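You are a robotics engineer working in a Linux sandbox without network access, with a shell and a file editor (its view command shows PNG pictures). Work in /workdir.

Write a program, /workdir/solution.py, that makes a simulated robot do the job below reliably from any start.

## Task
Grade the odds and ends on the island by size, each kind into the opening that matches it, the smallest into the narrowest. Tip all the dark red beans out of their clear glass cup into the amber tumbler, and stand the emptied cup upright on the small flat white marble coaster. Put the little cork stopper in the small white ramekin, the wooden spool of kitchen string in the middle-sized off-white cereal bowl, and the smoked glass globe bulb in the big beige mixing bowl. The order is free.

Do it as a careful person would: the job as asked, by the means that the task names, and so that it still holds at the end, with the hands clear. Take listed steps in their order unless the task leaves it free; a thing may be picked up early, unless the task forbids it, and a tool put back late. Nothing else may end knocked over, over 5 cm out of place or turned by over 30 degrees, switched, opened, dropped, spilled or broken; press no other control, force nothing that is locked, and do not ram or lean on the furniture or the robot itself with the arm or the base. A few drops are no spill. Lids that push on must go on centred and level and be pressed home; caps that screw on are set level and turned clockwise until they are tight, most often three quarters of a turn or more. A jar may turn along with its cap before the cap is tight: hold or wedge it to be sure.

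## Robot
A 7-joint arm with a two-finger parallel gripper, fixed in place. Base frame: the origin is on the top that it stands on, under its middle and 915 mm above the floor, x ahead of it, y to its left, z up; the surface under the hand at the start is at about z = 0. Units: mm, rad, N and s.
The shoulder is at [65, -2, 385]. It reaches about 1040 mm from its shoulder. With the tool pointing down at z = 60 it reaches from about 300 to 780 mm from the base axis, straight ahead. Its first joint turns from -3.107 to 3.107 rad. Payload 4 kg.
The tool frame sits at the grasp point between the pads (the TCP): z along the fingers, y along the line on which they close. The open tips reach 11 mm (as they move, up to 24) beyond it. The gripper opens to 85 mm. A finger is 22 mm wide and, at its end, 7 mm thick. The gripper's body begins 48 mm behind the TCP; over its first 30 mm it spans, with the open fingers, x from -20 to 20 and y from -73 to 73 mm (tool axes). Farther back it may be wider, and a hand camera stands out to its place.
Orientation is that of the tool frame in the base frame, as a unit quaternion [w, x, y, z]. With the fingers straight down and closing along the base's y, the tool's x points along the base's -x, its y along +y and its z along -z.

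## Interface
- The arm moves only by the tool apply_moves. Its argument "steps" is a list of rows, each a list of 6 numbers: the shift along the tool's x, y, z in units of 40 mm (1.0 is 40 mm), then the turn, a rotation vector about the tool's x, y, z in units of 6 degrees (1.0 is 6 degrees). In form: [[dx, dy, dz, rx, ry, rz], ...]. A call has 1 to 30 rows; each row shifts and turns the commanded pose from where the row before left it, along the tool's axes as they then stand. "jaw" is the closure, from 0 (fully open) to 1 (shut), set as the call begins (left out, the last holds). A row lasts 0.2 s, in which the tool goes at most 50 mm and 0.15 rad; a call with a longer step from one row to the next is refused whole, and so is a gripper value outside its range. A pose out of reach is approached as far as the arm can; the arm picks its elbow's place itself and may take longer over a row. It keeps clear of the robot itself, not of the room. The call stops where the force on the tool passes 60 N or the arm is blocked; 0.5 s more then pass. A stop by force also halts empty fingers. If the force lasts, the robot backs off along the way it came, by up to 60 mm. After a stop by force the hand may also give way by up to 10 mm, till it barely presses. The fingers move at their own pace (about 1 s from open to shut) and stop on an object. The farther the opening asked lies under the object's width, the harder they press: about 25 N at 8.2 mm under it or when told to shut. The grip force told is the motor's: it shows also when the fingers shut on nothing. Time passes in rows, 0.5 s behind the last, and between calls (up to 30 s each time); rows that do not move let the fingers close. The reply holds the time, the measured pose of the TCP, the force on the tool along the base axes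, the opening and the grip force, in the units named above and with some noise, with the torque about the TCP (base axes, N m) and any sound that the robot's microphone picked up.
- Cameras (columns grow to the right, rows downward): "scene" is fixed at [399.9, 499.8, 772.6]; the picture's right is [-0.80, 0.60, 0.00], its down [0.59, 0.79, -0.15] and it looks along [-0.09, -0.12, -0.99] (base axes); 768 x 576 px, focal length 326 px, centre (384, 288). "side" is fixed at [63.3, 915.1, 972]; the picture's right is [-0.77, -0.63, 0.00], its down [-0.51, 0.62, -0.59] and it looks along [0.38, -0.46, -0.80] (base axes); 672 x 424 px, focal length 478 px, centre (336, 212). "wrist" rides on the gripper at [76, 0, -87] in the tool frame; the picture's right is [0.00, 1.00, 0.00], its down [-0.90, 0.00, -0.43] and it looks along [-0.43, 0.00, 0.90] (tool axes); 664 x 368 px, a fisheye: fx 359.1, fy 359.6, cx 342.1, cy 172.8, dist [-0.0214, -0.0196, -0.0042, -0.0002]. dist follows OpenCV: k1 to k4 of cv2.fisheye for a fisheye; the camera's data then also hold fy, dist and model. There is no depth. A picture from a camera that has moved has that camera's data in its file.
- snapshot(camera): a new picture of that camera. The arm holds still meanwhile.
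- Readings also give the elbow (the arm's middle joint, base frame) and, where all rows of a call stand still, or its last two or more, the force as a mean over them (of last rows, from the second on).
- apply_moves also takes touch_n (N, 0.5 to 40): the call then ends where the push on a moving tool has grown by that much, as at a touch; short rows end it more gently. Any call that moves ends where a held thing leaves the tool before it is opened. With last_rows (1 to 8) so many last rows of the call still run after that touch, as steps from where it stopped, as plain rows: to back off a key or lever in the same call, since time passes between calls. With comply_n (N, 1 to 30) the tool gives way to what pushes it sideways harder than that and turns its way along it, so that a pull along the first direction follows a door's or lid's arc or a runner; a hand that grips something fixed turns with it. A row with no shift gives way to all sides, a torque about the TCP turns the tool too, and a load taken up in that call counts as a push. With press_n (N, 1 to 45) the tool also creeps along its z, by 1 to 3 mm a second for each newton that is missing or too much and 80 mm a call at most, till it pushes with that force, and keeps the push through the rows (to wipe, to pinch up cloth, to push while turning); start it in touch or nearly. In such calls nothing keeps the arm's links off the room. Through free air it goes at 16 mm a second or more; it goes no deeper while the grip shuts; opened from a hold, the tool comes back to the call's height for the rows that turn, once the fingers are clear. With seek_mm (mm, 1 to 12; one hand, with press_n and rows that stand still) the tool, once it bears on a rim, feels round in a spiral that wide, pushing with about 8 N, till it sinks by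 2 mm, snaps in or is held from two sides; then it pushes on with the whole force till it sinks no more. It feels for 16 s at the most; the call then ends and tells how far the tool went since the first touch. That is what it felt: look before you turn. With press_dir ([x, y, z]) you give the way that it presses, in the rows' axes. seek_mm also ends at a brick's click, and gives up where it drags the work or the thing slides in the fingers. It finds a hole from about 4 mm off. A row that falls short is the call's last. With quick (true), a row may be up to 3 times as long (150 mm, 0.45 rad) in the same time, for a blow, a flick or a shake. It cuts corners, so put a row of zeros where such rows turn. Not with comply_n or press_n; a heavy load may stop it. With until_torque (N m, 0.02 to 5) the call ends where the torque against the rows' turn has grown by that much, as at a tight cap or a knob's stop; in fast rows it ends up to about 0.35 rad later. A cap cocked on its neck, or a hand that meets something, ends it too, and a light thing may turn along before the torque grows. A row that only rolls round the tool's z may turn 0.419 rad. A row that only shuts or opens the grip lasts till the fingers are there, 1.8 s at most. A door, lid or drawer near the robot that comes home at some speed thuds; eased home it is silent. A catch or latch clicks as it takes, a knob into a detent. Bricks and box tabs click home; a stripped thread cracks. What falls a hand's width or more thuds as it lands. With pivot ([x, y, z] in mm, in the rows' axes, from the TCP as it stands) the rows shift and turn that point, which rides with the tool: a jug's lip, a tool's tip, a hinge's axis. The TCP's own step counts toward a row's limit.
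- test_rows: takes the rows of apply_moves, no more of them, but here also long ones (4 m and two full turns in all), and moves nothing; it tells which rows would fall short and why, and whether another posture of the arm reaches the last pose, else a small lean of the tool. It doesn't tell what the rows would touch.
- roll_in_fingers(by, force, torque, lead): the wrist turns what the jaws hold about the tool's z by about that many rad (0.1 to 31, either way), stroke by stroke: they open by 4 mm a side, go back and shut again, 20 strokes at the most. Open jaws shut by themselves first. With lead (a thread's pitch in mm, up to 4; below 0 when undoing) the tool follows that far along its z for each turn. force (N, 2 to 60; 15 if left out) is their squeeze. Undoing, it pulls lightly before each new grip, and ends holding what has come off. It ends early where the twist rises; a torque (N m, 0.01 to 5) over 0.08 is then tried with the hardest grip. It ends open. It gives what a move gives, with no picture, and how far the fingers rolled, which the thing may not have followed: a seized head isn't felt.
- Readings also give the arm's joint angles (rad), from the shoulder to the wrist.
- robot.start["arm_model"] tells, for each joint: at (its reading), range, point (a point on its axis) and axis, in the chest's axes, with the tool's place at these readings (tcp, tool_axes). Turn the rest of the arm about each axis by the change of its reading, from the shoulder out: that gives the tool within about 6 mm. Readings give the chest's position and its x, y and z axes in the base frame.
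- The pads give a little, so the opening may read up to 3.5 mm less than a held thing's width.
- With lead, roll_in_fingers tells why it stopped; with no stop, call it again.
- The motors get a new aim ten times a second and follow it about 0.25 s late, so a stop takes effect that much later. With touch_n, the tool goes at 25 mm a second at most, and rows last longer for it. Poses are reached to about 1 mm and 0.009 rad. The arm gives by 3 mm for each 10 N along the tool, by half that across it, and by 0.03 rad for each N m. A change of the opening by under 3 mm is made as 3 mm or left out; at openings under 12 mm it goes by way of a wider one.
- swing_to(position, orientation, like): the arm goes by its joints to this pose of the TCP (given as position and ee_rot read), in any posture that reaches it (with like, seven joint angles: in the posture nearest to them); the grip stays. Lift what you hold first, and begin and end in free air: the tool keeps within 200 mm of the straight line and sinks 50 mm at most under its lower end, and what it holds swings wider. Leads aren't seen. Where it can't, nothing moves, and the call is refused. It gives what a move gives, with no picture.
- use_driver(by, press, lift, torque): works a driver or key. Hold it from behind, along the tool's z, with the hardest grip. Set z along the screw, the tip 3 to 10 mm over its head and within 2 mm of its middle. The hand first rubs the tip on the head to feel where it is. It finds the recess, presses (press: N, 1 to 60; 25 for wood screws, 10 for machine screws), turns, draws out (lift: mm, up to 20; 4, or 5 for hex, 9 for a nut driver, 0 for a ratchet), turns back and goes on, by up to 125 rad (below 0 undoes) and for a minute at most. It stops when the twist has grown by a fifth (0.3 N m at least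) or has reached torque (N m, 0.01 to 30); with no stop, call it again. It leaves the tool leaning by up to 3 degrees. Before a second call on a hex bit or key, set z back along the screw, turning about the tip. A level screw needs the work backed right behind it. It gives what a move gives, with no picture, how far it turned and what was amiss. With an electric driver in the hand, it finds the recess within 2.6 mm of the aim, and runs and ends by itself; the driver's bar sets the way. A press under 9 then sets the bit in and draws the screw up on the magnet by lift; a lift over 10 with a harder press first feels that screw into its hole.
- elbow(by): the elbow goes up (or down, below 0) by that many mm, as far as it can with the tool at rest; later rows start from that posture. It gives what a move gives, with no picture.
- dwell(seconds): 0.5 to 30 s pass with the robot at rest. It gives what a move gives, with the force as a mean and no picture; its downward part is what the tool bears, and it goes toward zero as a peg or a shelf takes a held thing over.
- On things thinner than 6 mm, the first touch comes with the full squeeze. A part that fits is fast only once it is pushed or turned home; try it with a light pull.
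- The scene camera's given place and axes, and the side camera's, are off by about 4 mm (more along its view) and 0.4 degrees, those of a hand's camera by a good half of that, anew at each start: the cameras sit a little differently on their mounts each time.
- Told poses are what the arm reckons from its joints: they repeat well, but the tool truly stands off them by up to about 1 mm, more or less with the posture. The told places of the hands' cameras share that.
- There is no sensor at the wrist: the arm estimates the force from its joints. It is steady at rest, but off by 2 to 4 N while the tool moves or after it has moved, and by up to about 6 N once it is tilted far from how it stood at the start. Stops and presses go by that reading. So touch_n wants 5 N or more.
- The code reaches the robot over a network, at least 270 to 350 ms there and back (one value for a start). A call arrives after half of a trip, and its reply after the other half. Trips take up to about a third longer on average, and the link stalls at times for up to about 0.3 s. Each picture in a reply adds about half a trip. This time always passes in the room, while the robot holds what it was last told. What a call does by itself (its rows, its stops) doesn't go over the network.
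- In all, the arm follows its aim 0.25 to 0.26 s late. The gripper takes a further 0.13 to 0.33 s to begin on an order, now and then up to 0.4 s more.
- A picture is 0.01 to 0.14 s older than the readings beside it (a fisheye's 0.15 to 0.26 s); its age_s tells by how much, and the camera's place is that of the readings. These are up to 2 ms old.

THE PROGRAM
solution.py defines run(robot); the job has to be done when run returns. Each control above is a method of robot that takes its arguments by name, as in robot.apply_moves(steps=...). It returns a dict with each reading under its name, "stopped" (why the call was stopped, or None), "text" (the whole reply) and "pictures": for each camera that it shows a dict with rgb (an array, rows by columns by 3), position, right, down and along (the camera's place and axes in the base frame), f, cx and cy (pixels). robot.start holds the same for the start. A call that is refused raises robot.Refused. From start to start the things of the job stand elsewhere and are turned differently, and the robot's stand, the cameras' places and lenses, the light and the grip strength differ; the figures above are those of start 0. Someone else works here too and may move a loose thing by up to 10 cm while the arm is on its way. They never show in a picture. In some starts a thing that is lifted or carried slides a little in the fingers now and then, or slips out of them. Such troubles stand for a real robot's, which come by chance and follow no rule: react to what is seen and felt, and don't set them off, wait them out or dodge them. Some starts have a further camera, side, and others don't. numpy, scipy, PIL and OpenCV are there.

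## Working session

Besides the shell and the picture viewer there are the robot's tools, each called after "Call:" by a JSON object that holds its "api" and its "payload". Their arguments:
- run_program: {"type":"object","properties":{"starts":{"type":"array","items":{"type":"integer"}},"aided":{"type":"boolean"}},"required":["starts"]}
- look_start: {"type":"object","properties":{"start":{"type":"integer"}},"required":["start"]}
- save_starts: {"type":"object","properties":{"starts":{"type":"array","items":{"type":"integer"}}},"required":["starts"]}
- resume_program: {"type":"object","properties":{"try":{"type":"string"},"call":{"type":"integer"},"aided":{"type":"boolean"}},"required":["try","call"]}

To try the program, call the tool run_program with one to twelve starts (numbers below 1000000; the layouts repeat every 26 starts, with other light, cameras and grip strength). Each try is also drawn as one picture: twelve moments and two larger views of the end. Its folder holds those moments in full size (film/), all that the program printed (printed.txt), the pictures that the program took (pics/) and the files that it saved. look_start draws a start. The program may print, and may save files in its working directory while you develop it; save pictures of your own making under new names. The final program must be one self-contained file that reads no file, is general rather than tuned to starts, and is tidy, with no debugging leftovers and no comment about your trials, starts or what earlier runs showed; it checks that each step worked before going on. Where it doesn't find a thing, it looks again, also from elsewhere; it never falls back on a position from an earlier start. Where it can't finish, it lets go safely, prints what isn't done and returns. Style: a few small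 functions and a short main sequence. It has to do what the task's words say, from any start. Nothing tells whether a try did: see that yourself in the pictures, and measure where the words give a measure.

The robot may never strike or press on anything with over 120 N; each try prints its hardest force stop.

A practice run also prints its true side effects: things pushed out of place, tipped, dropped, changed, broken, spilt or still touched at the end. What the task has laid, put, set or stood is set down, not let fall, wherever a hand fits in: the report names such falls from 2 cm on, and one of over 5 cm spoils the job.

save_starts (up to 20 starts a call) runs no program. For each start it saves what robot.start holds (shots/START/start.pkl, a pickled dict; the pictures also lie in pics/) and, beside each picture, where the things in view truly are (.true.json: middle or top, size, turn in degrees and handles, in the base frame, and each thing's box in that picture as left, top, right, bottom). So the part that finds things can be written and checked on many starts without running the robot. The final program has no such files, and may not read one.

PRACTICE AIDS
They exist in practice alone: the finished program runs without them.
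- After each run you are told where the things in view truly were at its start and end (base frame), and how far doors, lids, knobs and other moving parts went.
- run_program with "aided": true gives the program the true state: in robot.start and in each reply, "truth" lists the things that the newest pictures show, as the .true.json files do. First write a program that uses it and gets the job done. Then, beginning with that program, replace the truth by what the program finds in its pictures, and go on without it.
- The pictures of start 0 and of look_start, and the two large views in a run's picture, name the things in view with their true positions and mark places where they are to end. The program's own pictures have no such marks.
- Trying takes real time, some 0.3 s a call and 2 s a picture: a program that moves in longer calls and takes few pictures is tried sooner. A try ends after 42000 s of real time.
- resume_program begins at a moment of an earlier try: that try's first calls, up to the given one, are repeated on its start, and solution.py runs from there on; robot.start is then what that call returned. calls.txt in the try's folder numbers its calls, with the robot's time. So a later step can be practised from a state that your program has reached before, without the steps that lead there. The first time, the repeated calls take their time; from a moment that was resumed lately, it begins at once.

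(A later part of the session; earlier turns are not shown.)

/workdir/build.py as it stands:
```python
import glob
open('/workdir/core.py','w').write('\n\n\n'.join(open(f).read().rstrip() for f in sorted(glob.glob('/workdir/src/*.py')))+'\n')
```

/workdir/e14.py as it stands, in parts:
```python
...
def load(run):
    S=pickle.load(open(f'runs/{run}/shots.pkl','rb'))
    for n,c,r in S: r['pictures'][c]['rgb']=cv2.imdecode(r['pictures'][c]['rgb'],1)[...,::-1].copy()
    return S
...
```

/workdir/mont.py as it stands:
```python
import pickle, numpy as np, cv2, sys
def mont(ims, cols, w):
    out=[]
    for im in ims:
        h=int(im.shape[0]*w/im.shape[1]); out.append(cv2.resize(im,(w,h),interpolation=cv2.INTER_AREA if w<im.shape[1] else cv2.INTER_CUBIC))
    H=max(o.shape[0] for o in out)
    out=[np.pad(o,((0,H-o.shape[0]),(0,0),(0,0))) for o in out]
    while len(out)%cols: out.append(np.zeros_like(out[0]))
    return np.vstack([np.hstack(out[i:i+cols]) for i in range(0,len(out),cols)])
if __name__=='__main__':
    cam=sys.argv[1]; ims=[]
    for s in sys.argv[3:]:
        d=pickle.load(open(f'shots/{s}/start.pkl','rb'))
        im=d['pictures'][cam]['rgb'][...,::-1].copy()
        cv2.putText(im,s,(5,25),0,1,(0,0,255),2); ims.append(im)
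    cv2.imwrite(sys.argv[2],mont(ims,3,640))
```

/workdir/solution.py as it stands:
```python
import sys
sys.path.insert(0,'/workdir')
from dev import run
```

```bash
cd /workdir && cat src/g_job.py && cat dev.py lg.py sv.py
```

```text
# ---------------------------------------------------------------- the job

class Job:
    """The steps of the job, and what they have come to so far."""

    def __init__(self, robot):
        self.arm = Arm(robot)
        self.scene = Scene(self.arm)
        self.held, self.grip, self.origin = None, None, None
        self.left = list(PLACE_FOR)
        self.poured, self.in_doubt = False, True

    def load(self):
        return load_balls(self.held, self.grip)

    def balls(self):
        return np.r_[hand_balls(self.arm.opening), self.load()]

    def carry(self, goal):
        self.arm.travel(goal, self.balls(), self.scene.obstacles(), 35, heavy=self.held == CUP)
        self.check_hold()

    def check_hold(self):
        if not JAWS[self.held].least < self.arm.opening < JAWS[self.held].most:
            raise Setback(f"the {self.held} is not in the fingers")

    def follow_rim(self, view):
        """Note how far the cup has slid in the fingers."""
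        self.grip = frame(-rim_shift(view, self.arm.pose @ np.linalg.inv(self.grip))) @ self.grip

    def find(self, name):
        """Look for what the next steps with a thing need, unless it is known."""
        scene, pouring = self.scene, name == CUP and not self.poured
        if self.held:
            pitch = np.arcsin(-self.grip[2, 2]) if name == CUP else None
            scene.look_round(TUMBLER if pouring else PLACE_FOR[name], self.balls(), self.load(), pitch)
            return
        needed = {name, PLACE_FOR[name], *[TUMBLER] * pouring}
        if (self.in_doubt or needed - scene.poses.keys()) and not (name == CUP and self.poured):
            scene.survey([other for other in KINDS if other not in PLACE_FOR or other in self.left], needed)
        for missing in needed - scene.poses.keys():
            raise Setback(f"the {missing} is not to be seen")
        if name == BULB:
            scene.look_round(BULB, hand_balls(85))

    def pick(self, name):
        arm, scene = self.arm, self.scene
        grip, goal = plan_pick(arm, scene, name)
        hold = np.linalg.inv(scene.poses[name]) @ goal
        arm.reach(backed(goal, 150), scene.obstacles())
        scene.confirm(name, scene.look())
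        arm.glide(backed(scene.poses[name] @ hold, 65), 30, jaw=closure(JAWS[name].wide))
        scene.confirm(name, scene.look(), refine=name != BULB)
        arm.glide(scene.poses[name] @ hold, 12, touch_n=12)
        arm.jaws(0)
        if not JAWS[name].least < arm.opening < JAWS[name].most:
            arm.jaws(JAWS[name].wide)
            raise Setback(f"the fingers did not close on the {name}")
        self.held, self.grip, self.origin = name, grip, arm.pose
        del scene.poses[name]
        arm.rise(arm.pose[2, 3] + 130, 10 if name == CUP else 20, heavy=name == CUP)
        self.check_hold()

    def pour(self):
        arm, scene = self.arm, self.scene
        ways, paths, scores = pour_options(arm, scene, self.grip)
        way = ways[arm.best_from_here(paths, scores, self.balls())]

        def path(tilts):
            return pour_path(scene.place(TUMBLER), self.grip, way, tilts)

        def take_aim():
            view = scene.look()
            self.follow_rim(view)
            scene.confirm(TUMBLER, view)

        self.carry(raised(path([45])[0], 50))
        try:
            arm.glide(raised(path([54, 63, 72]), 50), 12, 0.05)
            take_aim()
            arm.glide(path([72]), 8, touch_n=8)
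            take_aim()
            arm.glide(path(np.arange(73, 87)), 3)
            take_aim()
            arm.glide(path(np.arange(86.5, 132.1, 0.5)), 3)
            arm.robot.dwell(seconds=1.5)
            self.check_hold()
            self.poured = True
        finally:
            tilt = np.degrees(np.arccos((arm.pose @ np.linalg.inv(self.grip))[2, 2]))
            back = path(np.linspace(max(tilt, 45), 45, 7))
            arm.send([raised(pose, by) for pose, by in zip(back[1:], (5, 15, 30, 50, 50, 50))], 15, 0.08)

    def set_down(self, goal):
        """Lower the held thing until it touches, let go of it and draw back."""
        arm, name = self.arm, self.held
        for _ in range(3):
            height = arm.pose[2, 3]
            touched = arm.send(raised(goal, -28), 2, touch_n=5)
            if not touched or arm.pose[2, 3] < goal[2, 3] + 12 or height - arm.pose[2, 3] < 4:
                break
        self.check_hold()
        if not touched:
            raise Setback(f"the {name} found nothing to stand on")
        self.let_go()

    def let_go(self):
        self.arm.jaws(JAWS[self.held].release)
        self.held = None
        self.arm.send([backed(self.arm.pose, 50), backed(self.arm.pose, 120)], 20)

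    def put(self, name):
        arm, scene, target = self.arm, self.scene, PLACE_FOR[name]
        paths, scores = rest_options(arm, scene, name, self.grip)
        goal = paths[arm.best_from_here(paths, scores, self.balls()), 2]
        rest = np.linalg.inv(scene.poses[target]) @ goal @ np.linalg.inv(self.grip)
        self.carry(raised(goal, 120))
        scene.confirm(target, scene.look(), refine=name != BULB)
        arm.glide(raised(scene.poses[target] @ rest @ self.grip, 40), 20, touch_n=10)
        if name != BULB:
            view = scene.look()
            scene.confirm(target, view)
        if name == CUP:
            self.follow_rim(view)
            self.check_empty(view)
        goal = scene.poses[target] @ rest @ self.grip
        arm.glide(raised(goal, 30), 10)
        self.set_down(goal)

    def check_empty(self, view):
        floor = self.arm.pose @ np.linalg.inv(self.grip) @ frame(6 * UP)
        if coloured_area(view, floor, 35, BEANS) > 10:
            self.poured = False
            raise Setback("there are still beans in the cup")

    def check_placed(self, name):
        scene, target = self.scene, PLACE_FOR[name]
        view, kind, floor = scene.look(), KINDS[name], frame(scene.place(target) + FLOOR[target] * UP)
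        if name == CUP:
            score, place = pinpoint([view.within(floor)], kind, 0 * UP, 35)
            if score < 0.2:
                raise Setback("the cup does not stand on the coaster")
            scene.poses[CUP] = floor @ frame(place)
            if np.linalg.norm(place) > 14:
                raise Setback("the cup stands over the coaster's edge")
        elif coloured_area(view, raised(floor, kind.level), HOLLOW[target], kind.colour) < 0.6 * kind.radius ** 2:
            raise Setback(f"the {name} is not in the {target}")
        scene.filled.add(target)
        self.left.remove(name)

    def draw_clear(self):
        """After a setback, take the hand up out of the way, and open it if it is empty."""
        arm = self.arm
        if self.held and arm.opening < JAWS[self.held].least:
            self.held = None
        if not self.held and arm.pose[2, 3] < 150:
            arm.send(backed(arm.pose, 90), 20)
        with contextlib.suppress(Setback):
            arm.rise(230, 15, heavy=self.held == CUP)
        if not self.held:
            arm.jaws(85)

    def put_back(self):
        """Set a thing that cannot be taken to its place down where it came from."""
        with contextlib.suppress(Setback):
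            self.carry(raised(self.origin, 120))
        self.arm.send(raised(self.arm.pose, self.origin[2, 3] - self.arm.pose[2, 3] - 20), 4, touch_n=6)
        self.let_go()

    def see_to(self, name):
        """Take one thing to its place, with a fresh look and a new try after each setback."""
        for _ in range(TRIES):
            try:
                self.find(name)
                self.in_doubt = False
                if not self.held:
                    self.pick(name)
                if name == CUP and not self.poured:
                    self.pour()
                self.put(name)
                self.check_placed(name)
                return
            except Setback as setback:
                print(f"{name}: {setback}")
                self.in_doubt = True
                self.draw_clear()
        if self.held:
            self.put_back()


def run(robot):
    job = Job(robot)
    for name in 2 * list(PLACE_FOR):
        if name in job.left:
            job.see_to(name)
    job.draw_clear()
    if not job.poured:
        print(f"not done: the beans are not all in the {TUMBLER}")
    for name in job.left:
        print(f"not done: the {name} is not in its place ({PLACE_FOR[name]})")
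import sys,os,pickle,time,traceback
sys.path.insert(0,'/workdir')
import core
from core import *
NAMES={'bean cup':CUP,'amber tumbler':TUMBLER,'marble coaster':COASTER,'cork stopper':CORK,'ramekin':RAMEKIN,'kitchen string spool':SPOOL,'cereal bowl':CEREAL,'smoked globe bulb':BULB,'mixing bowl':MIXING}
np.set_printoptions(precision=1,suppress=True,linewidth=200)
class Spy:
    def __init__(s,robot): s.r=robot; s.start=robot.start; s.Refused=robot.Refused; s.shots=[]; s.moves=[]; s.T={}; s.job=None; s.n=0; s.last=robot.start; s.note(robot.start)
    def note(s,r):
        for t in r.get('truth',[]):
            n=NAMES.get(t['name'])
            if not n: continue
            if n in s.T and not(s.job and s.job.held==n) and np.linalg.norm(np.subtract(t['centre'],s.T[n]['centre']))>4 and n!=getattr(s,'was',None): print('  MOVED',n,s.T[n]['centre'],t['centre'],t.get('tilt'),'tcp',s.last['position'])
            s.T[n]=t
        s.was=s.job and s.job.held
    def __getattr__(s,k):
        f=getattr(s.r,k)
        def g(**kw):
            s.n+=1
            try: r=f(**kw)
            except s.r.Refused as e: print('  REFUSED',k,str(e)[:150]); raise
            if k=='snapshot':
                who=[fr.name+str(fr.lineno) for fr in traceback.extract_stack()[:-1] if 'core' in fr.filename][-2]
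                r['arm']={a:b for a,b in s.last.items() if a not in('pictures','truth')}; s.shots.append((f'{s.n} {who}',kw['camera'],r))
            else:
                if r.get('stopped') and 'as much as was asked' not in str(r['stopped']): print('  STOP',s.n,str(r['stopped'])[:160],r['position'],r['force'])
                for l in r['text'].split('\n'):
                    if 'sound' in l or 'heard' in l or 'thud' in l: print('  SOUND',s.n,l[:120])
                s.last=r; s.moves.append((s.n,k,{a:b for a,b in r.items() if a not in('pictures',)}))
            s.note(r); return r
        return g
def true_place(spy,n):
    t=spy.T.get(n)
    if t is None: return None
    c=np.array(t['centre'],float)
    return c+(18*heading(deg(t['yaw']+3)) if n==BULB else 0)
def run(robot,hook=None):
    sys.stdout=open('log.txt','w',buffering=1); spy=Spy(robot); t0=time.time()
    def wrap(cls,name,after):
        f=getattr(cls,name)
        def g(self,*a,**k):
            r=f(self,*a,**k); after(self,r,*a,**k); return r
        setattr(cls,name,g)
    def err(sc,n):
        p=true_place(spy,n); return '' if p is None or n not in sc.poses else round(float(apart(p,sc.place(n))))
    wrap(Job,'__init__',lambda j,r,*a: setattr(spy,'job',j))
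    wrap(Scene,'survey',lambda sc,r,*a: print('survey',spy.n,{n[:4]:err(sc,n) for n in sc.poses},len(sc.clutter),sc.mount[:3,3]))
    wrap(Scene,'look_round',lambda sc,r,n,*a: print(' round',spy.n,n,err(sc,n)))
    wrap(Scene,'confirm',lambda sc,r,n,*a,**k: print(' ok',spy.n,n,err(sc,n)))
    wrap(Arm,'jaws',lambda a,r,o: print(' jaws',spy.n,o,a.opening))
    wrap(Job,'pick',lambda j,r,n: print('picked',spy.n,n,j.arm.opening,'pitch',round(np.degrees(np.arcsin(-j.origin[2,2]))),j.arm.angles))
    wrap(Job,'pour',lambda j,r: print('poured',spy.n,j.arm.angles))
    wrap(Job,'check_placed',lambda j,r,n: print('placed',spy.n,n,spy.last['t'],spy.T.get(n,{}).get('tilt'),round(float(apart(true_place(spy,n),true_place(spy,PLACE_FOR[n])))) if n in spy.T else ''))
    f0=core.rim_shift
    def rs(*a): r=f0(*a); print(' rim',spy.n,r); return r
    core.rim_shift=rs
    f1=core.coloured_area
    def ca(*a): r=f1(*a); print(' area',spy.n,round(r)); return r
    core.coloured_area=ca
    f2=Job.set_down
    def sd(j,goal):
        f=j.let_go
        def lg(): print(' touch',spy.n,(j.arm.pose-goal)[:3,3],j.arm.opening); f()
        j.let_go=lg
        try: f2(j,goal)
        finally: del j.let_go
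    Job.set_down=sd
    f3=Arm.merit
    def me(a,paths,*x,**k):
        r=f3(a,paths,*x,**k); who=traceback.extract_stack()[-2].name
        if who in('travel','best_from_here') and r.max()<5: print('  low',who,spy.n,round(r.max(),1))
        return r
    Arm.merit=me
    def sent(a,r,poses,*x,**k):
        e=(a.pose-np.reshape(poses,(-1,4,4))[-1])[:3,3]
        if not r and np.linalg.norm(e)>5: print('  off',spy.n,traceback.extract_stack()[-4].name,e,a.angles)
    wrap(Arm,'send',sent)
    if hook: hook(spy)
    try: core.run(spy)
    except Exception: traceback.print_exc(file=sys.stdout); raise
    finally:
        print('end',spy.last['t'],round(time.time()-t0))
        for _,c,r in spy.shots:
            p=r['pictures'][c]; r['pictures']={c:{**p,'rgb':cv2.imencode('.jpg',p['rgb'][...,::-1],[1,97])[1]}}
        pickle.dump(spy.moves,open('moves.pkl','wb'))
        pickle.dump(spy.shots,open('shots.pkl','wb'))
import sys,glob,re
for d in sorted(glob.glob(f'runs/{sys.argv[1]}_*'),key=lambda s:int(s.split('start')[1])):
    L=open(d+'/log.txt').read().split('\n'); out=[]
    for l in L:
        w=l.split()
        if not w: continue
        if w[0]=='survey':
            e=[int(x) for x in re.findall(r"': (\d+)",l)]; out.append(f'S{len(e)}:{max(e,default=-1)}')
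        elif w[0] in('ok','round'):
            if w[-1].isdigit() and int(w[-1])>4: out.append(l.strip())
        elif w[0]=='jaws':
            if w[2]=='0': out.append(w[3])
        elif w[0]=='picked': out[-1]+='>'+re.search(r' ([\d.]+) pitch (\d+)',l).expand(r'\1@\2')
        elif w[0]=='touch':
            z=float(l.split(']')[0].split()[-1]); out.append(f't{z:.0f}/{w[-1]}')
        elif w[0]=='rim':
            v=[float(x) for x in l.split('[')[1].strip(']').split()]
            if max(map(abs,v))>4 or not any(v): out.append('rim'+str(v))
        elif w[0]=='area':
            if 0<int(w[2])<300: out.append('area'+w[2])
        elif w[0]=='placed': out.append(f'{w[2]}✓'+(w[-1] if w[-1].isdigit() else ''))
        elif w[0]=='poured': out.append('P')
        else: out.append('«'+l.strip()[:170]+'»')
    print(d.split('start')[1],' '.join(out))
# sv.py out-cols size run:regex[:cam] ...
import pickle,cv2,sys,numpy as np,re
from mont import mont
ims=[]
for a in sys.argv[3:]:
    run,rx,*cam=a.split(':'); b,s=run.split('_')
    for n,c,r in pickle.load(open(f'runs/{b}_start{s}/shots.pkl','rb')):
        if c==(cam or ['wrist'])[0] and re.search(rx,n):
            im=cv2.imdecode(r['pictures'][c]['rgb'],1); cv2.putText(im,f'{s} {n}',(5,25),0,.8,(0,0,255),2); ims.append(im)
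cv2.imwrite('v/a.png',mont(ims,int(sys.argv[1]),int(sys.argv[2]))); print(len(ims))
```

```bash
cd /workdir && python build.py && cp solution.py devsol.py && cp core.py solution.py && python -c "import solution"
```

```text
(no output)
```

Call:
{"api": "run_program", "payload": {"starts": [91,92,93,94]}}

```text
start 91: the program ran to its end; ended at 297 s after 133 calls; force stops 0; side effects: none; picture: runs/015_start91/film.png
truly, at the start (base frame, mm): bean cup middle [522.0, 633.0, 50.0], turned -137.0 degrees; amber tumbler middle [733.0, 228.0, 50.0], turned -49.0 degrees; marble coaster middle [603.0, 500.0, 4.0], turned -86.0 degrees; cork stopper middle [618.0, 244.0, 17.0], turned -126.0 degrees; ramekin middle [612.0, 100.0, 20.0], turned 125.0 degrees; kitchen string spool middle [501.0, 422.0, 30.0], turned 93.0 degrees; cereal bowl middle [492.0, 24.0, 30.0], turned 41.0 degrees; smoked globe bulb middle [340.0, 594.0, 44.0], turned -37.0 degrees; mixing bowl middle [354.0, 164.0, 45.0], turned 40.0 degrees; slotted wooden block middle [123.0, 316.0, 85.0], turned -47.0 degrees
truly, at the end (base frame, mm): bean cup middle [604.0, 502.0, 58.0], turned -149.0 degrees; amber tumbler middle [733.0, 228.0, 50.0], turned -49.0 degrees; marble coaster middle [603.0, 500.0, 4.0], turned -86.0 degrees; cork stopper middle [611.0, 101.0, 24.0], turned -160.0 degrees; ramekin middle [612.0, 100.0, 20.0], turned 125.0 degrees; kitchen string spool middle [493.0, 22.0, 37.0], turned 53.0 degrees; cereal bowl middle [492.0, 24.0, 30.0], turned 41.0 degrees; smoked globe bulb middle [365.0, 158.0, 51.0], turned 16.0 degrees; mixing bowl middle [354.0, 164.0, 45.0], turned 40.0 degrees; slotted wooden block middle [123.0, 316.0,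 85.0], turned -47.0 degrees
truly, parts that move: baking cabinet right drawer slides from 0 (shut) to 460 (open) mm: 0 at the start, 0 to 0 on the way, 0 at the end
bean cup: a move was cut short (stopped in row 24: the arm was blocked (forearm on something outside); the commanded pose is now the measured one)

start 92: the program ran to its end; ended at 242 s after 111 calls; force stops 0; side effects: none; picture: runs/015_start92/film.png
truly, at the start (base frame, mm): bean cup middle [728.0, 18.0, 50.0], turned -18.0 degrees; amber tumbler middle [435.0, -289.0, 50.0], turned 13.0 degrees; marble coaster middle [868.0, -384.0, 4.0], turned 113.0 degrees; cork stopper middle [501.0, -230.0, 17.0], turned -92.0 degrees; ramekin middle [533.0, -416.0, 20.0], turned -107.0 degrees; kitchen string spool middle [434.0, 66.0, 30.0], turned 94.0 degrees; cereal bowl middle [313.0, -397.0, 30.0], turned 85.0 degrees; smoked globe bulb middle [560.0, 157.0, 44.0], turned -79.0 degrees; mixing bowl middle [339.0, -111.0, 45.0], turned -89.0 degrees
truly, at the end (base frame, mm): bean cup middle [870.0, -384.0, 58.0], turned -16.0 degrees; amber tumbler middle [435.0, -289.0, 50.0], turned 13.0 degrees; marble coaster middle [868.0, -384.0, 4.0], turned 113.0 degrees; cork stopper middle [533.0, -416.0, 24.0], turned -47.0 degrees; ramekin middle [533.0, -416.0, 20.0], turned -107.0 degrees; kitchen string spool middle [310.0, -396.0, 37.0], turned 10.0 degrees; cereal bowl middle [313.0, -397.0, 30.0], turned 85.0 degrees; smoked globe bulb middle [353.0, -131.0, 53.0], turned -26.0 degrees; mixing bowl middle [339.0, -111.0, 45.0], turned -89.0 degrees
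truly, parts that move: baking cabinet right drawer slides from 0 (shut) to 460 (open) mm: 0 at the start, 0 to 0 on the way, 0 at the end

start 93: the program ran to its end; ended at 266 s after 115 calls; force stops 0; side effects: none; picture: runs/015_start93/film.png
truly, at the start (base frame, mm): bean cup middle [704.0, 454.0, 50.0], turned -148.0 degrees; amber tumbler middle [625.0, 324.0, 50.0], turned 53.0 degrees; marble coaster middle [748.0, 257.0, 4.0], turned -162.0 degrees; cork stopper middle [579.0, 422.0, 17.0], turned 59.0 degrees; ramekin middle [489.0, 173.0, 20.0], turned 43.0 degrees; kitchen string spool middle [366.0, 474.0, 30.0], turned 111.0 degrees; cereal bowl middle [462.0, -9.0, 30.0], turned -112.0 degrees; smoked globe bulb middle [276.0, 619.0, 44.0], turned -31.0 degrees; mixing bowl middle [323.0, 275.0, 45.0], turned -41.0 degrees; slotted wooden block middle [90.0, 319.0, 85.0], turned -41.0 degrees
truly, at the end (base frame, mm): bean cup middle [748.0, 255.0, 58.0], turned -52.0 degrees; amber tumbler middle [625.0, 324.0, 50.0], turned 53.0 degrees; marble coaster middle [748.0, 257.0, 4.0], turned -162.0 degrees; cork stopper middle [489.0, 175.0, 24.0], turned 102.0 degrees; ramekin middle [489.0, 173.0, 20.0], turned 43.0 degrees; kitchen string spool middle [463.0, -7.0, 37.0], turned 53.0 degrees; cereal bowl middle [462.0, -9.0, 30.0], turned -112.0 degrees; smoked globe bulb middle [333.0, 281.0, 51.0], turned 61.0 degrees; mixing bowl middle [323.0, 275.0, 45.0], turned -41.0 degrees
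truly, parts that move: baking cabinet right drawer slides from 0 (shut) to 460 (open) mm: 0 at the start, 0 to 0 on the way, 0 at the end

start 94: the program ran to its end; ended at 395 s after 191 calls; force stops 0; side effects: none; picture: runs/015_start94/film.png
truly, at the start (base frame, mm): bean cup middle [622.0, 412.0, 50.0], turned 127.0 degrees; amber tumbler middle [723.0, 230.0, 50.0], turned 113.0 degrees; marble coaster middle [722.0, 484.0, 4.0], turned -33.0 degrees; cork stopper middle [479.0, 397.0, 17.0], turned 103.0 degrees; ramekin middle [519.0, 214.0, 20.0], turned -138.0 degrees; kitchen string spool middle [339.0, 467.0, 30.0], turned 56.0 degrees; cereal bowl middle [391.0, -2.0, 30.0], turned -48.0 degrees; smoked globe bulb middle [296.0, 610.0, 44.0], turned -38.0 degrees; mixing bowl middle [300.0, 262.0, 45.0], turned -48.0 degrees; slotted wooden block middle [74.0, 336.0, 85.0], turned -48.0 degrees
truly, at the end (base frame, mm): bean cup middle [721.0, 485.0, 58.0], turned 166.0 degrees; amber tumbler middle [723.0, 230.0, 50.0], turned 113.0 degrees; marble coaster middle [722.0, 484.0, 4.0], turned -33.0 degrees; cork stopper middle [518.0, 213.0, 24.0], turned 86.0 degrees; ramekin middle [519.0, 214.0, 20.0], turned -138.0 degrees; kitchen string spool middle [391.0, -3.0, 37.0], turned 66.0 degrees; cereal bowl middle [391.0, -2.0, 30.0], turned -48.0 degrees; smoked globe bulb middle [312.0, 272.0, 53.0], turned 54.0 degrees; mixing bowl middle [300.0, 262.0, 45.0], turned -48.0 degrees
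truly, parts that move: baking cabinet right drawer slides from 0 (shut) to 460 (open) mm: 0 at the start, 0 to 0 on the way, 0 at the end
bulb: a move was cut short (stopped in row 6: the held thing left the tool; the commanded pose is now the measured one)
spool: the spool is not where it was
```

```bash
cd /workdir && ls runs/015_start91 runs/015_start91/film && cat runs/015_start91/printed.txt && sed -n 70,133p runs/015_start91/calls.txt | cut -c1-220
```

```text
runs/015_start91:
calls.txt
film
film.png
pics
printed.txt
solution.py

runs/015_start91/film:
00_0s.png
01_17s.png
02_32s.png
03_61s.png
04_83s.png
05_101s.png
06_124s.png
07_152s.png
08_181s.png
09_220s.png
10_263s.png
11_297s.png
bean cup: a move was cut short (stopped in row 24: the arm was blocked (forearm on something outside); the commanded pose is now the measured one)
70 135.3 s apply_moves
71 137.7 s apply_moves
72 139.8 s apply_moves
73 140.2 s snapshot
74 144.5 s apply_moves
75 144.8 s snapshot
76 146.1 s apply_moves
77 150.6 s apply_moves
78 152.3 s apply_moves
79 154.6 s apply_moves
80 155.0 s snapshot
81 160.5 s apply_moves
82 160.8 s snapshot
83 163.8 s apply_moves
84 164.1 s snapshot
85 167.8 s apply_moves
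86 169.7 s apply_moves
87 173.2 s apply_moves
88 178.1 s apply_moves
89 180.7 s elbow
90 184.2 s apply_moves
91 184.5 s snapshot
92 188.0 s apply_moves
93 188.3 s snapshot
94 192.6 s apply_moves
95 192.9 s snapshot
96 200.4 s apply_moves
97 205.9 s apply_moves
98 210.3 s apply_moves
99 211.9 s apply_moves
100 214.6 s apply_moves
101 215.0 s snapshot
102 217.2 s apply_moves
103 217.5 s snapshot
104 219.6 s apply_moves
105 220.0 s snapshot
106 220.5 s snapshot
107 221.1 s snapshot
108 224.2 s apply_moves
109 229.3 s elbow
110 232.7 s apply_moves
111 233.1 s snapshot
112 236.7 s apply_moves
113 237.0 s snapshot
114 241.5 s apply_moves
115 241.9 s snapshot
116 249.4 s apply_moves
117 256.3 s apply_moves
118 263.3 s apply_moves
119 264.5 s apply_moves
120 266.9 s dwell
121 272.5 s apply_moves
122 275.6 s apply_moves
123 275.9 s snapshot
124 280.9 s apply_moves
125 281.3 s snapshot
126 283.2 s apply_moves
127 287.4 s apply_moves
128 289.7 s apply_moves
129 291.9 s apply_moves
130 292.3 s snapshot
131 294.4 s apply_moves
132 296.2 s apply_moves
133 297.2 s apply_moves
```

View /workdir/runs/015_start91/film.png

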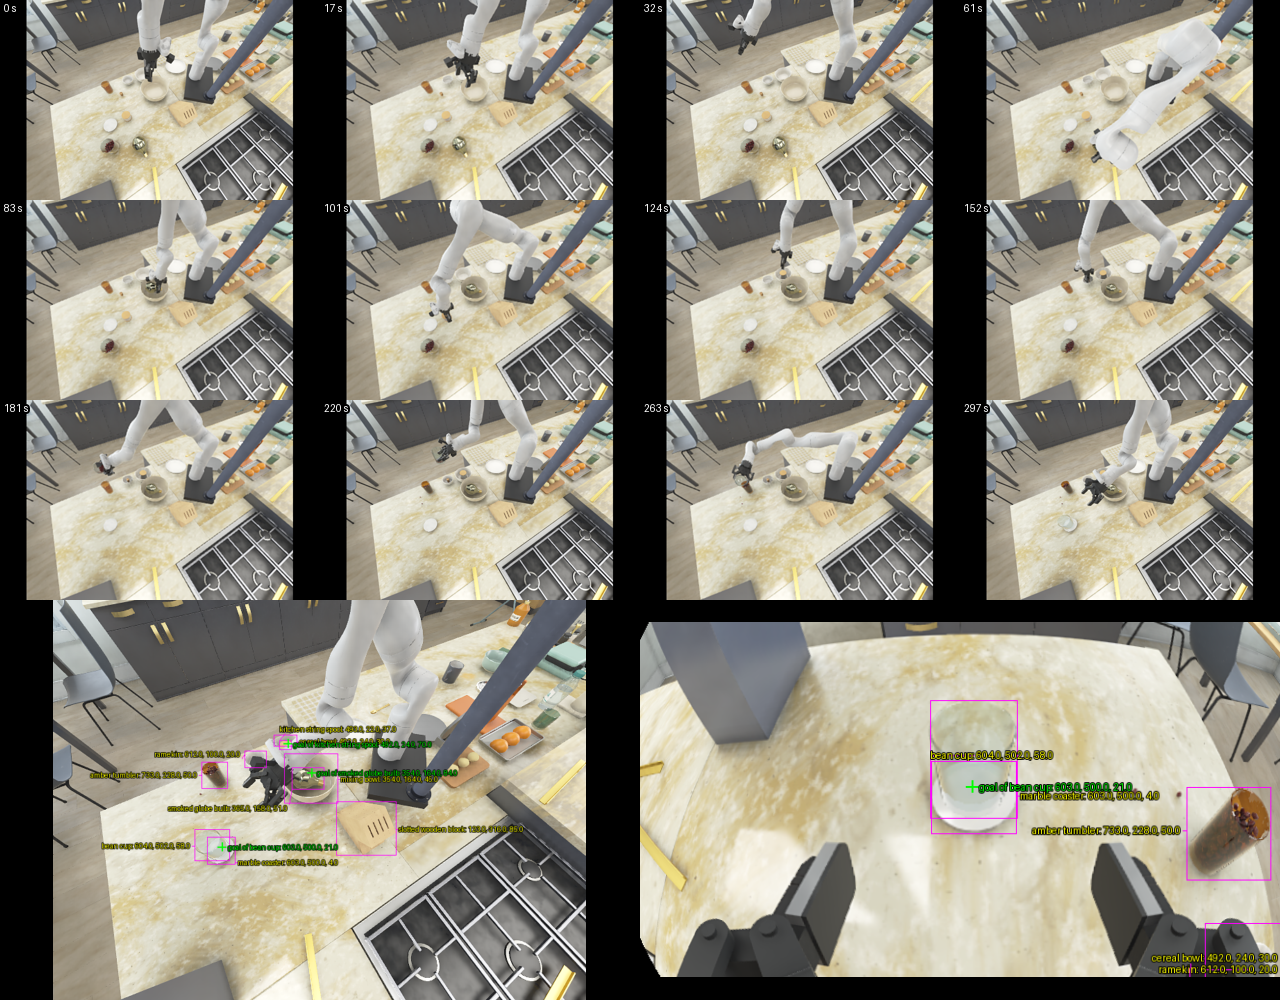

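```bash
cd /workdir && ls runs/015_start91/pics | tail -40 && python -c "
import cv2,glob
from mont import mont
fs=['runs/015_start91/film/09_220s.png','runs/015_start91/film/10_263s.png']+sorted(glob.glob('runs/015_start91/pics/*.png'))[-14:]
ims=[cv2.imread(f) for f in fs]
for f,im in zip(fs,ims): cv2.putText(im,f.split('/')[-1],(5,25),0,.8,(0,0,255),2)
cv2.imwrite('v/a.png',mont(ims,4,480))
"
```

```text
084_wrist.json
084_wrist.png
090_wrist.json
090_wrist.png
093_wrist.json
093_wrist.png
099_wrist.json
099_wrist.png
102_wrist.json
102_wrist.png
104_wrist.json
104_wrist.png
113_wrist.json
113_wrist.png
115_wrist.json
115_wrist.png
118_wrist.json
118_wrist.png
125_wrist.json
125_wrist.png
128_wrist.json
128_wrist.png
130_wrist.json
130_wrist.png
131_scene.json
131_scene.png
132_side.json
132_side.png
137_wrist.json
137_wrist.png
139_wrist.json
139_wrist.png
141_wrist.json
141_wrist.png
151_wrist.json
151_wrist.png
154_wrist.json
154_wrist.png
159_wrist.json
159_wrist.png
```

View /workdir/v/a.png

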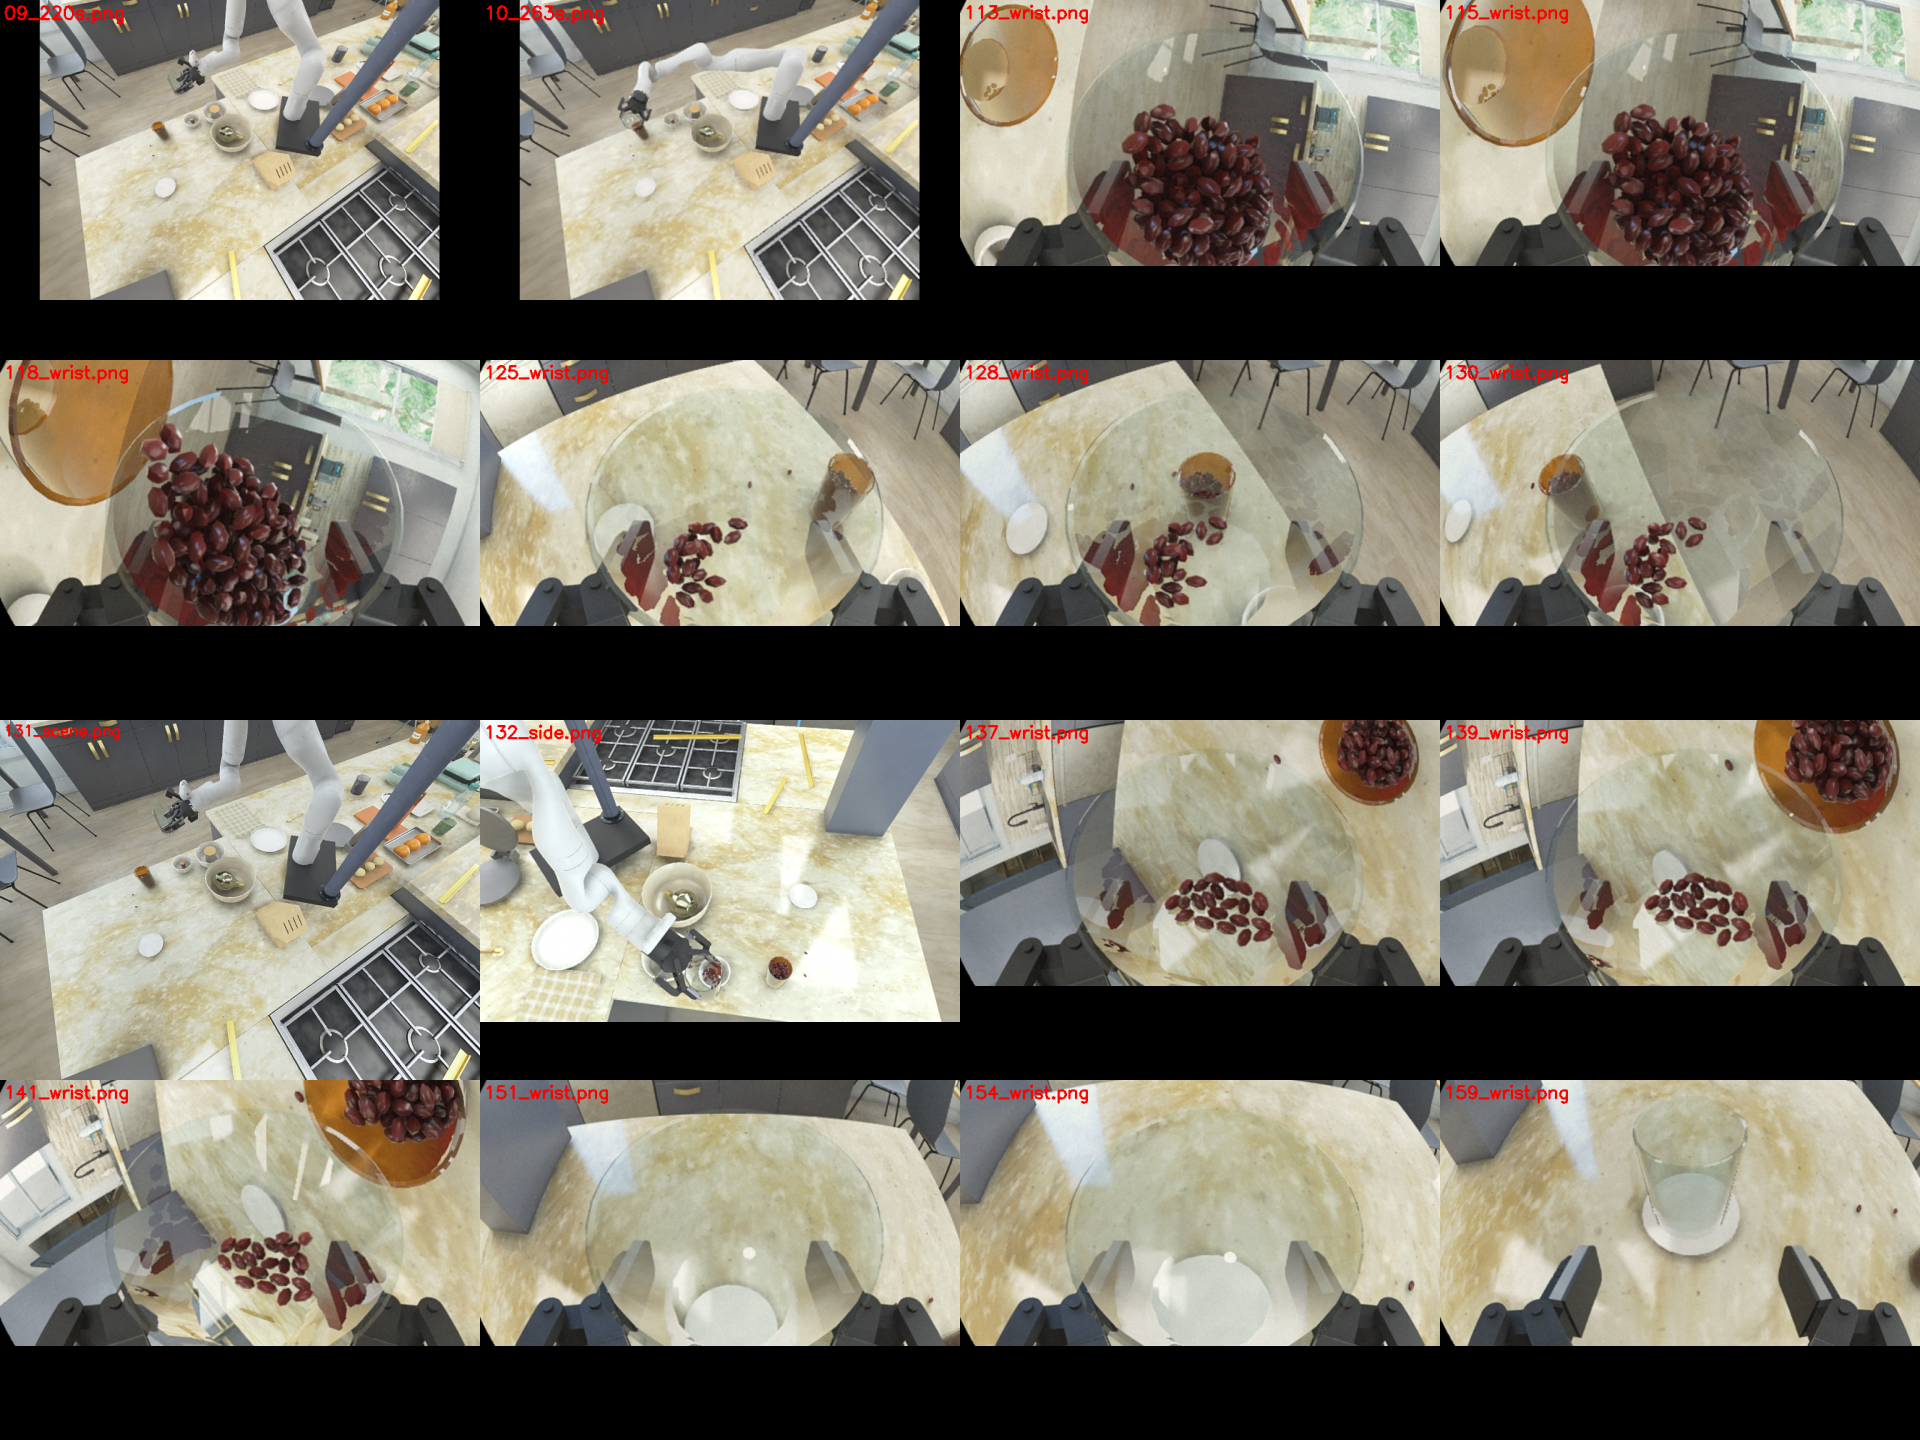

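```bash
cd /workdir && cat > solution.py <<'E'
def run(robot):
    print(robot.start['text'])
    for c in ('scene','side','wrist'): robot.snapshot(camera=c)
E
cat runs/015_start91/pics/131_scene.json
```

```text
{"position": [220.1, 649.5, 772.8], "right": [-0.9785, -0.2061, 0.0], "down": [-0.1803, 0.8557, -0.485], "along": [0.1, -0.4746, -0.8745], "f": 311.0, "cx": 384.0, "cy": 288.0, "age_s": 0.032}
```

Call:
{"api": "resume_program", "payload": {"try": "015_start91", "call": 97, "aided": true}}

```text
start 91: the program ran to its end; ended at 208 s after 3 calls; force stops 0; side effects: bean cup tipped; bean cup is still touched; picture: runs/016_start91/film.png
truly, at the start (base frame, mm): bean cup middle [522.0, 633.0, 50.0], turned -137.0 degrees; amber tumbler middle [733.0, 228.0, 50.0], turned -49.0 degrees; marble coaster middle [603.0, 500.0, 4.0], turned -86.0 degrees; cork stopper middle [618.0, 244.0, 17.0], turned -126.0 degrees; ramekin middle [612.0, 100.0, 20.0], turned 125.0 degrees; kitchen string spool middle [501.0, 422.0, 30.0], turned 93.0 degrees; cereal bowl middle [492.0, 24.0, 30.0], turned 41.0 degrees; smoked globe bulb middle [340.0, 594.0, 44.0], turned -37.0 degrees; mixing bowl middle [354.0, 164.0, 45.0], turned 40.0 degrees; slotted wooden block middle [123.0, 316.0, 85.0], turned -47.0 degrees
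truly, at the end (base frame, mm): bean cup middle [736.0, 188.0, 169.0], turned 180.0 degrees; amber tumbler middle [733.0, 228.0, 50.0], turned -49.0 degrees; marble coaster middle [603.0, 500.0, 4.0], turned -86.0 degrees; cork stopper middle [611.0, 101.0, 24.0], turned -160.0 degrees; ramekin middle [612.0, 100.0, 20.0], turned 125.0 degrees; kitchen string spool middle [493.0, 22.0, 37.0], turned 53.0 degrees; cereal bowl middle [492.0, 24.0, 30.0], turned 41.0 degrees; smoked globe bulb middle [365.0, 158.0, 51.0], turned 16.0 degrees; mixing bowl middle [354.0, 164.0, 45.0], turned 40.0 degrees
truly, parts that move: baking cabinet right drawer slides from 0 (shut) to 460 (open) mm: 0 at the start, 0 to 0 on the way, 0 at the end
t: 205.9
position: [732.7, 187.6, 168.9]
ee_rot: [0.624, 0.561, 0.522, 0.153]
force: [-0.7, -2.2, -3.7]
torque: [-0.04, -0.05, 0.75]
opening: 73.9
grip_force: 22.3
joint angles: [1.332, 1.909, 1.597, 1.407, -0.637, 0.522, 0.754]
elbow: [165.0, 380.9, 239.0]
joints allow a turn about the tool's z of: [4.014, -3.491]
the forearm leant on something, up to 63 N
chest position: [-0.1, -0.0, 384.8]
chest axes: [[1.0, 0.0, -0.0001], [0.0, 1.0, 0.0], [0.0001, 0.0, 1.0]]
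hardest press of base, trunk or arm so far: 60 N
stops so far: 1
stopped in row 24: the arm was blocked (forearm on something outside); the commanded pose is now the measured one
```

```bash
cd /workdir && cp devsol.py solution.py && cat dv.py && python - <<'E'
import pickle,glob,numpy as np
np.set_printoptions(precision=2,suppress=True,linewidth=200)
for d in sorted(glob.glob('runs/01[34]_*')):
    M=pickle.load(open(d+'/moves.pkl','rb'))
    z=[(m[2]['elbow'][2],m[0]) for m in M]
    lo=min(z); 
    dw=[i for i,m in enumerate(M) if m[1]=='dwell']
    print(d[5:], 'lowest',lo,'elbow calls',sum(m[1]=='elbow' for m in M))
    for i in dw[:1]:
        for m in M[i-7:i+2:2]: print('    ',m[0],m[1],np.array(m[2]['joint angles']),m[2]['elbow'][2])
E
```

```text
from core import *
import core,pickle,glob,sys,time,json
from mont import mont
np.set_printoptions(precision=1,suppress=True,linewidth=220)
NAMES={'bean cup':CUP,'amber tumbler':TUMBLER,'marble coaster':COASTER,'cork stopper':CORK,'ramekin':RAMEKIN,'kitchen string spool':SPOOL,'cereal bowl':CEREAL,'smoked globe bulb':BULB,'mixing bowl':MIXING,'slotted wooden block':'block'}
def from_truth(things,W):
    for t in things:
        n=NAMES.get(t['name']); c=np.array(t['centre'],float)
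        if n==BULB:
            b=deg(t['yaw']-5); W[n]=frame(c+21*heading(b)-2*UP,yaw(b)@nod(-BULB_TILT))
        elif n: W[n]=frame(c-t['size'][2]/2*UP)
    return W
def pose_of(a):
    w,x,y,z=a['ee_rot']; return frame(a['position'],Rotation.from_quat([x,y,z,w]).as_matrix())
def mk(r,c,extra=None):
    B=hand_balls(r['arm']['opening']); B=B[(B[:,2]>-85)]; B[:,3]=B[:,3]*1.35+2
    if extra is not None: B=np.r_[B,extra]
    B[:,:3]=carried(pose_of(r['arm']),B[:,:3])
    return View(r['pictures'][c],B if c=='wrist' else ())
def views(run,tags=('start','survey')):
    S=pickle.load(open(f'{run}/shots.pkl','rb')); T={}; V=[]
    for tag,c,r in S:
        if tag not in('start','survey'): break
        for t in r.get('truth',[]): T[t['name']]=t
        if tag in tags: V.append(mk(r,c))
    return V,from_truth(T.values(),{})
BASE=np.array([60.,0,0])
def brg(p): return np.arctan2(p[1],p[0]-60)Traceback (most recent call last):
  File "<stdin>", line 4, in <module>
FileNotFoundError: [Errno 2] No such file or directory: 'runs/013_start21/moves.pkl'
```

```bash
cd /workdir && python - <<'E'
import pickle,glob,numpy as np
np.set_printoptions(precision=2,suppress=True,linewidth=200)
for d in sorted(glob.glob('runs/014_*')):
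    M=pickle.load(open(d+'/moves.pkl','rb'))
    z=[(m[2]['elbow'][2],m[0]) for m in M]
    lo=min(z); 
    dw=[i for i,m in enumerate(M) if m[1]=='dwell']
    print(d[5:], 'lowest',lo,'elbow calls',sum(m[1]=='elbow' for m in M))
    for i in dw[:1]:
        for m in M[i-7:i+2:2]: print('    ',m[0],m[1],np.array(m[2]['joint angles']),m[2]['elbow'][2])
print(M[3][2].keys()); print([m[2]['text'] for m in M if m[1]=='elbow'][:1])
E
```

```text
Traceback (most recent call last):
  File "<stdin>", line 4, in <module>
FileNotFoundError: [Errno 2] No such file or directory: 'runs/014_start78/moves.pkl'
```

```bash
cd /workdir && ls runs runs/014_start78 runs/013_start5 runs/008_start* | head -120; cat e14.py; grep -h "poured\|picked" runs/014_*/log.txt | grep -i "cup\|poured"
```

```text
runs:
003_start0
004_start0
004_start26
005_start1
005_start3
006_start18
006_start3
007_start8
008_start12
008_start14
008_start20
008_start21
008_start24
008_start5
009_start12
009_start20
009_start21
009_start5
010_start40
010_start41
010_start42
010_start43
010_start44
010_start45
010_start46
010_start47
010_start48
010_start49
010_start50
010_start51
011_start52
011_start53
011_start55
011_start58
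011_start59
011_start60
011_start61
011_start62
011_start63
011_start65
012_start21
012_start22
013_start21
013_start5
014_start78
014_start79
014_start80
014_start81
014_start82
014_start84
014_start85
014_start86
014_start87
014_start88
014_start89
014_start90
015_start91
015_start92
015_start93
015_start94
016_start91

runs/008_start12:
calls.txt
film
film.png
log.txt
pics
printed.txt
shots.pkl
solution.py

runs/008_start14:
calls.txt
film
film.png
log.txt
pics
printed.txt
shots.pkl
solution.py

runs/008_start20:
calls.txt
film
film.png
log.txt
pics
printed.txt
shots.pkl
solution.py

runs/008_start21:
calls.txt
film
film.png
log.txt
pics
printed.txt
shots.pkl
solution.py

runs/008_start24:
calls.txt
film
film.png
log.txt
pics
printed.txt
shots.pkl
solution.py

runs/008_start5:
calls.txt
film
film.png
log.txt
pics
printed.txt
from dv import *
def load(run):
    S=pickle.load(open(f'runs/{run}/shots.pkl','rb'))
    for n,c,r in S: r['pictures'][c]['rgb']=cv2.imdecode(r['pictures'][c]['rgb'],1)[...,::-1].copy()
    return S
if __name__=='__main__':
    S=load('014_start79'); ims=[]; T=np.array([626,612,28.])
    for n,c,r in S:
        k=int(n.split()[0])
        if 57<k<135 or k in(50,52,51,53):
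            v=mk(r,c); p=v.pixels(T if k>55 else np.array([542,652,30.])).astype(int); im=r['pictures'][c]['rgb']; h=int(70*v.lens['f']/np.linalg.norm(v.pose[:3,3]-T))
            if h<p[0]<im.shape[1]-h and h*.6<p[1]<im.shape[0]-h*.6:
                o=cv2.resize(cv2.copyMakeBorder(im,h,h,h,h,0)[p[1]:p[1]+2*h,p[0]:p[0]+2*h,::-1],(260,260),interpolation=cv2.INTER_CUBIC); cv2.putText(o,f'{k} {c}',(5,20),0,.6,(0,0,255),2); ims.append(o)
    cv2.imwrite('v/a.png',mont(ims[:18],6,260))
    print([t for t in S[40][2]['truth'] if 'spool' in t['name']])
picked 89 bean cup 74.4 pitch 35 [ 1.2  0.9  0.4  1.8 -1.1 -0.4  0.3]
poured 103 [ 0.6  1.  -0.2  1.4  1.1 -0.1 -1.8]
poured 131 [ 0.6  1.1  0.3  0.9  2.1 -0.8 -0.9]
picked 363 bean cup 75.5 pitch 30 [ 0.9  1.2  0.3  1.  -0.6 -0.1  0.3]
poured 377 [ 0.5  1.  -0.1  1.4 -1.2 -0.4  2. ]
picked 88 bean cup 74.0 pitch 30 [ 0.8  1.   0.2  1.7  0.1 -0.6 -0.2]
poured 102 [ 0.4  1.   0.2  1.5 -0.9 -0.2  1.4]
picked 122 bean cup 74.3 pitch 30 [ 1.   1.   0.2  1.6  1.2  1.  -2.5]
poured 135 [ 0.8  0.9  0.3  1.9  1.8  0.7 -2. ]
poured 163 [ 0.3  0.7 -0.2  1.9  1.7  0.7 -1.3]
picked 89 bean cup 75.1 pitch 30 [ 0.8  1.1 -0.2  1.2 -0.2 -0.3  0.3]
poured 103 [ 0.   0.9 -0.7  1.9 -0.1 -0.   0. ]
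picked 152 bean cup 74.1 pitch 30 [-0.1  1.1  0.1  1.2  0.2 -0.3 -0.3]
poured 211 [-0.6  0.8  0.2  2.1 -0.8 -0.6  1.1]
picked 87 bean cup 74.8 pitch 30 [-0.   1.1  0.2  1.4  0.2 -0.4 -0.3]
poured 170 [-0.1  0.8  0.4  2.1 -0.7 -0.5  0.9]
picked 86 bean cup 74.0 pitch 30 [ 0.   1.  -0.1  1.6 -0.  -0.6  0.1]
poured 100 [-0.2  0.6  0.2  2.4 -0.1 -0.6  0.8]
picked 134 bean cup 75.2 pitch 30 [ 0.7  1.1 -0.3  1.5  0.8 -0.4 -0.2]
poured 148 [ 0.7  0.9  0.2  1.6 -0.7 -0.3  1.2]
picked 99 bean cup 74.0 pitch 30 [ 1.2  1.   0.3  1.6  1.6  0.6 -2.5]
poured 112 [ 0.6  0.9  0.4  1.7  1.5  0.4 -1.4]
picked 144 bean cup 74.5 pitch 30 [-0.4  1.1 -0.3  1.5 -1.1  0.9  2.4]
poured 157 [-0.8  0.8 -0.3  2.1 -1.9  0.6  1.9]
poured 179 [-0.4  0.8  0.1  2.2 -2.2  0.8  1.9]
picked 88 bean cup 74.9 pitch 20 [ 1.4  1.4  0.4  1.   0.7  1.4 -2.2]
poured 101 [ 0.8  1.3  0.1  0.7  0.9  0.2 -2. ]
```

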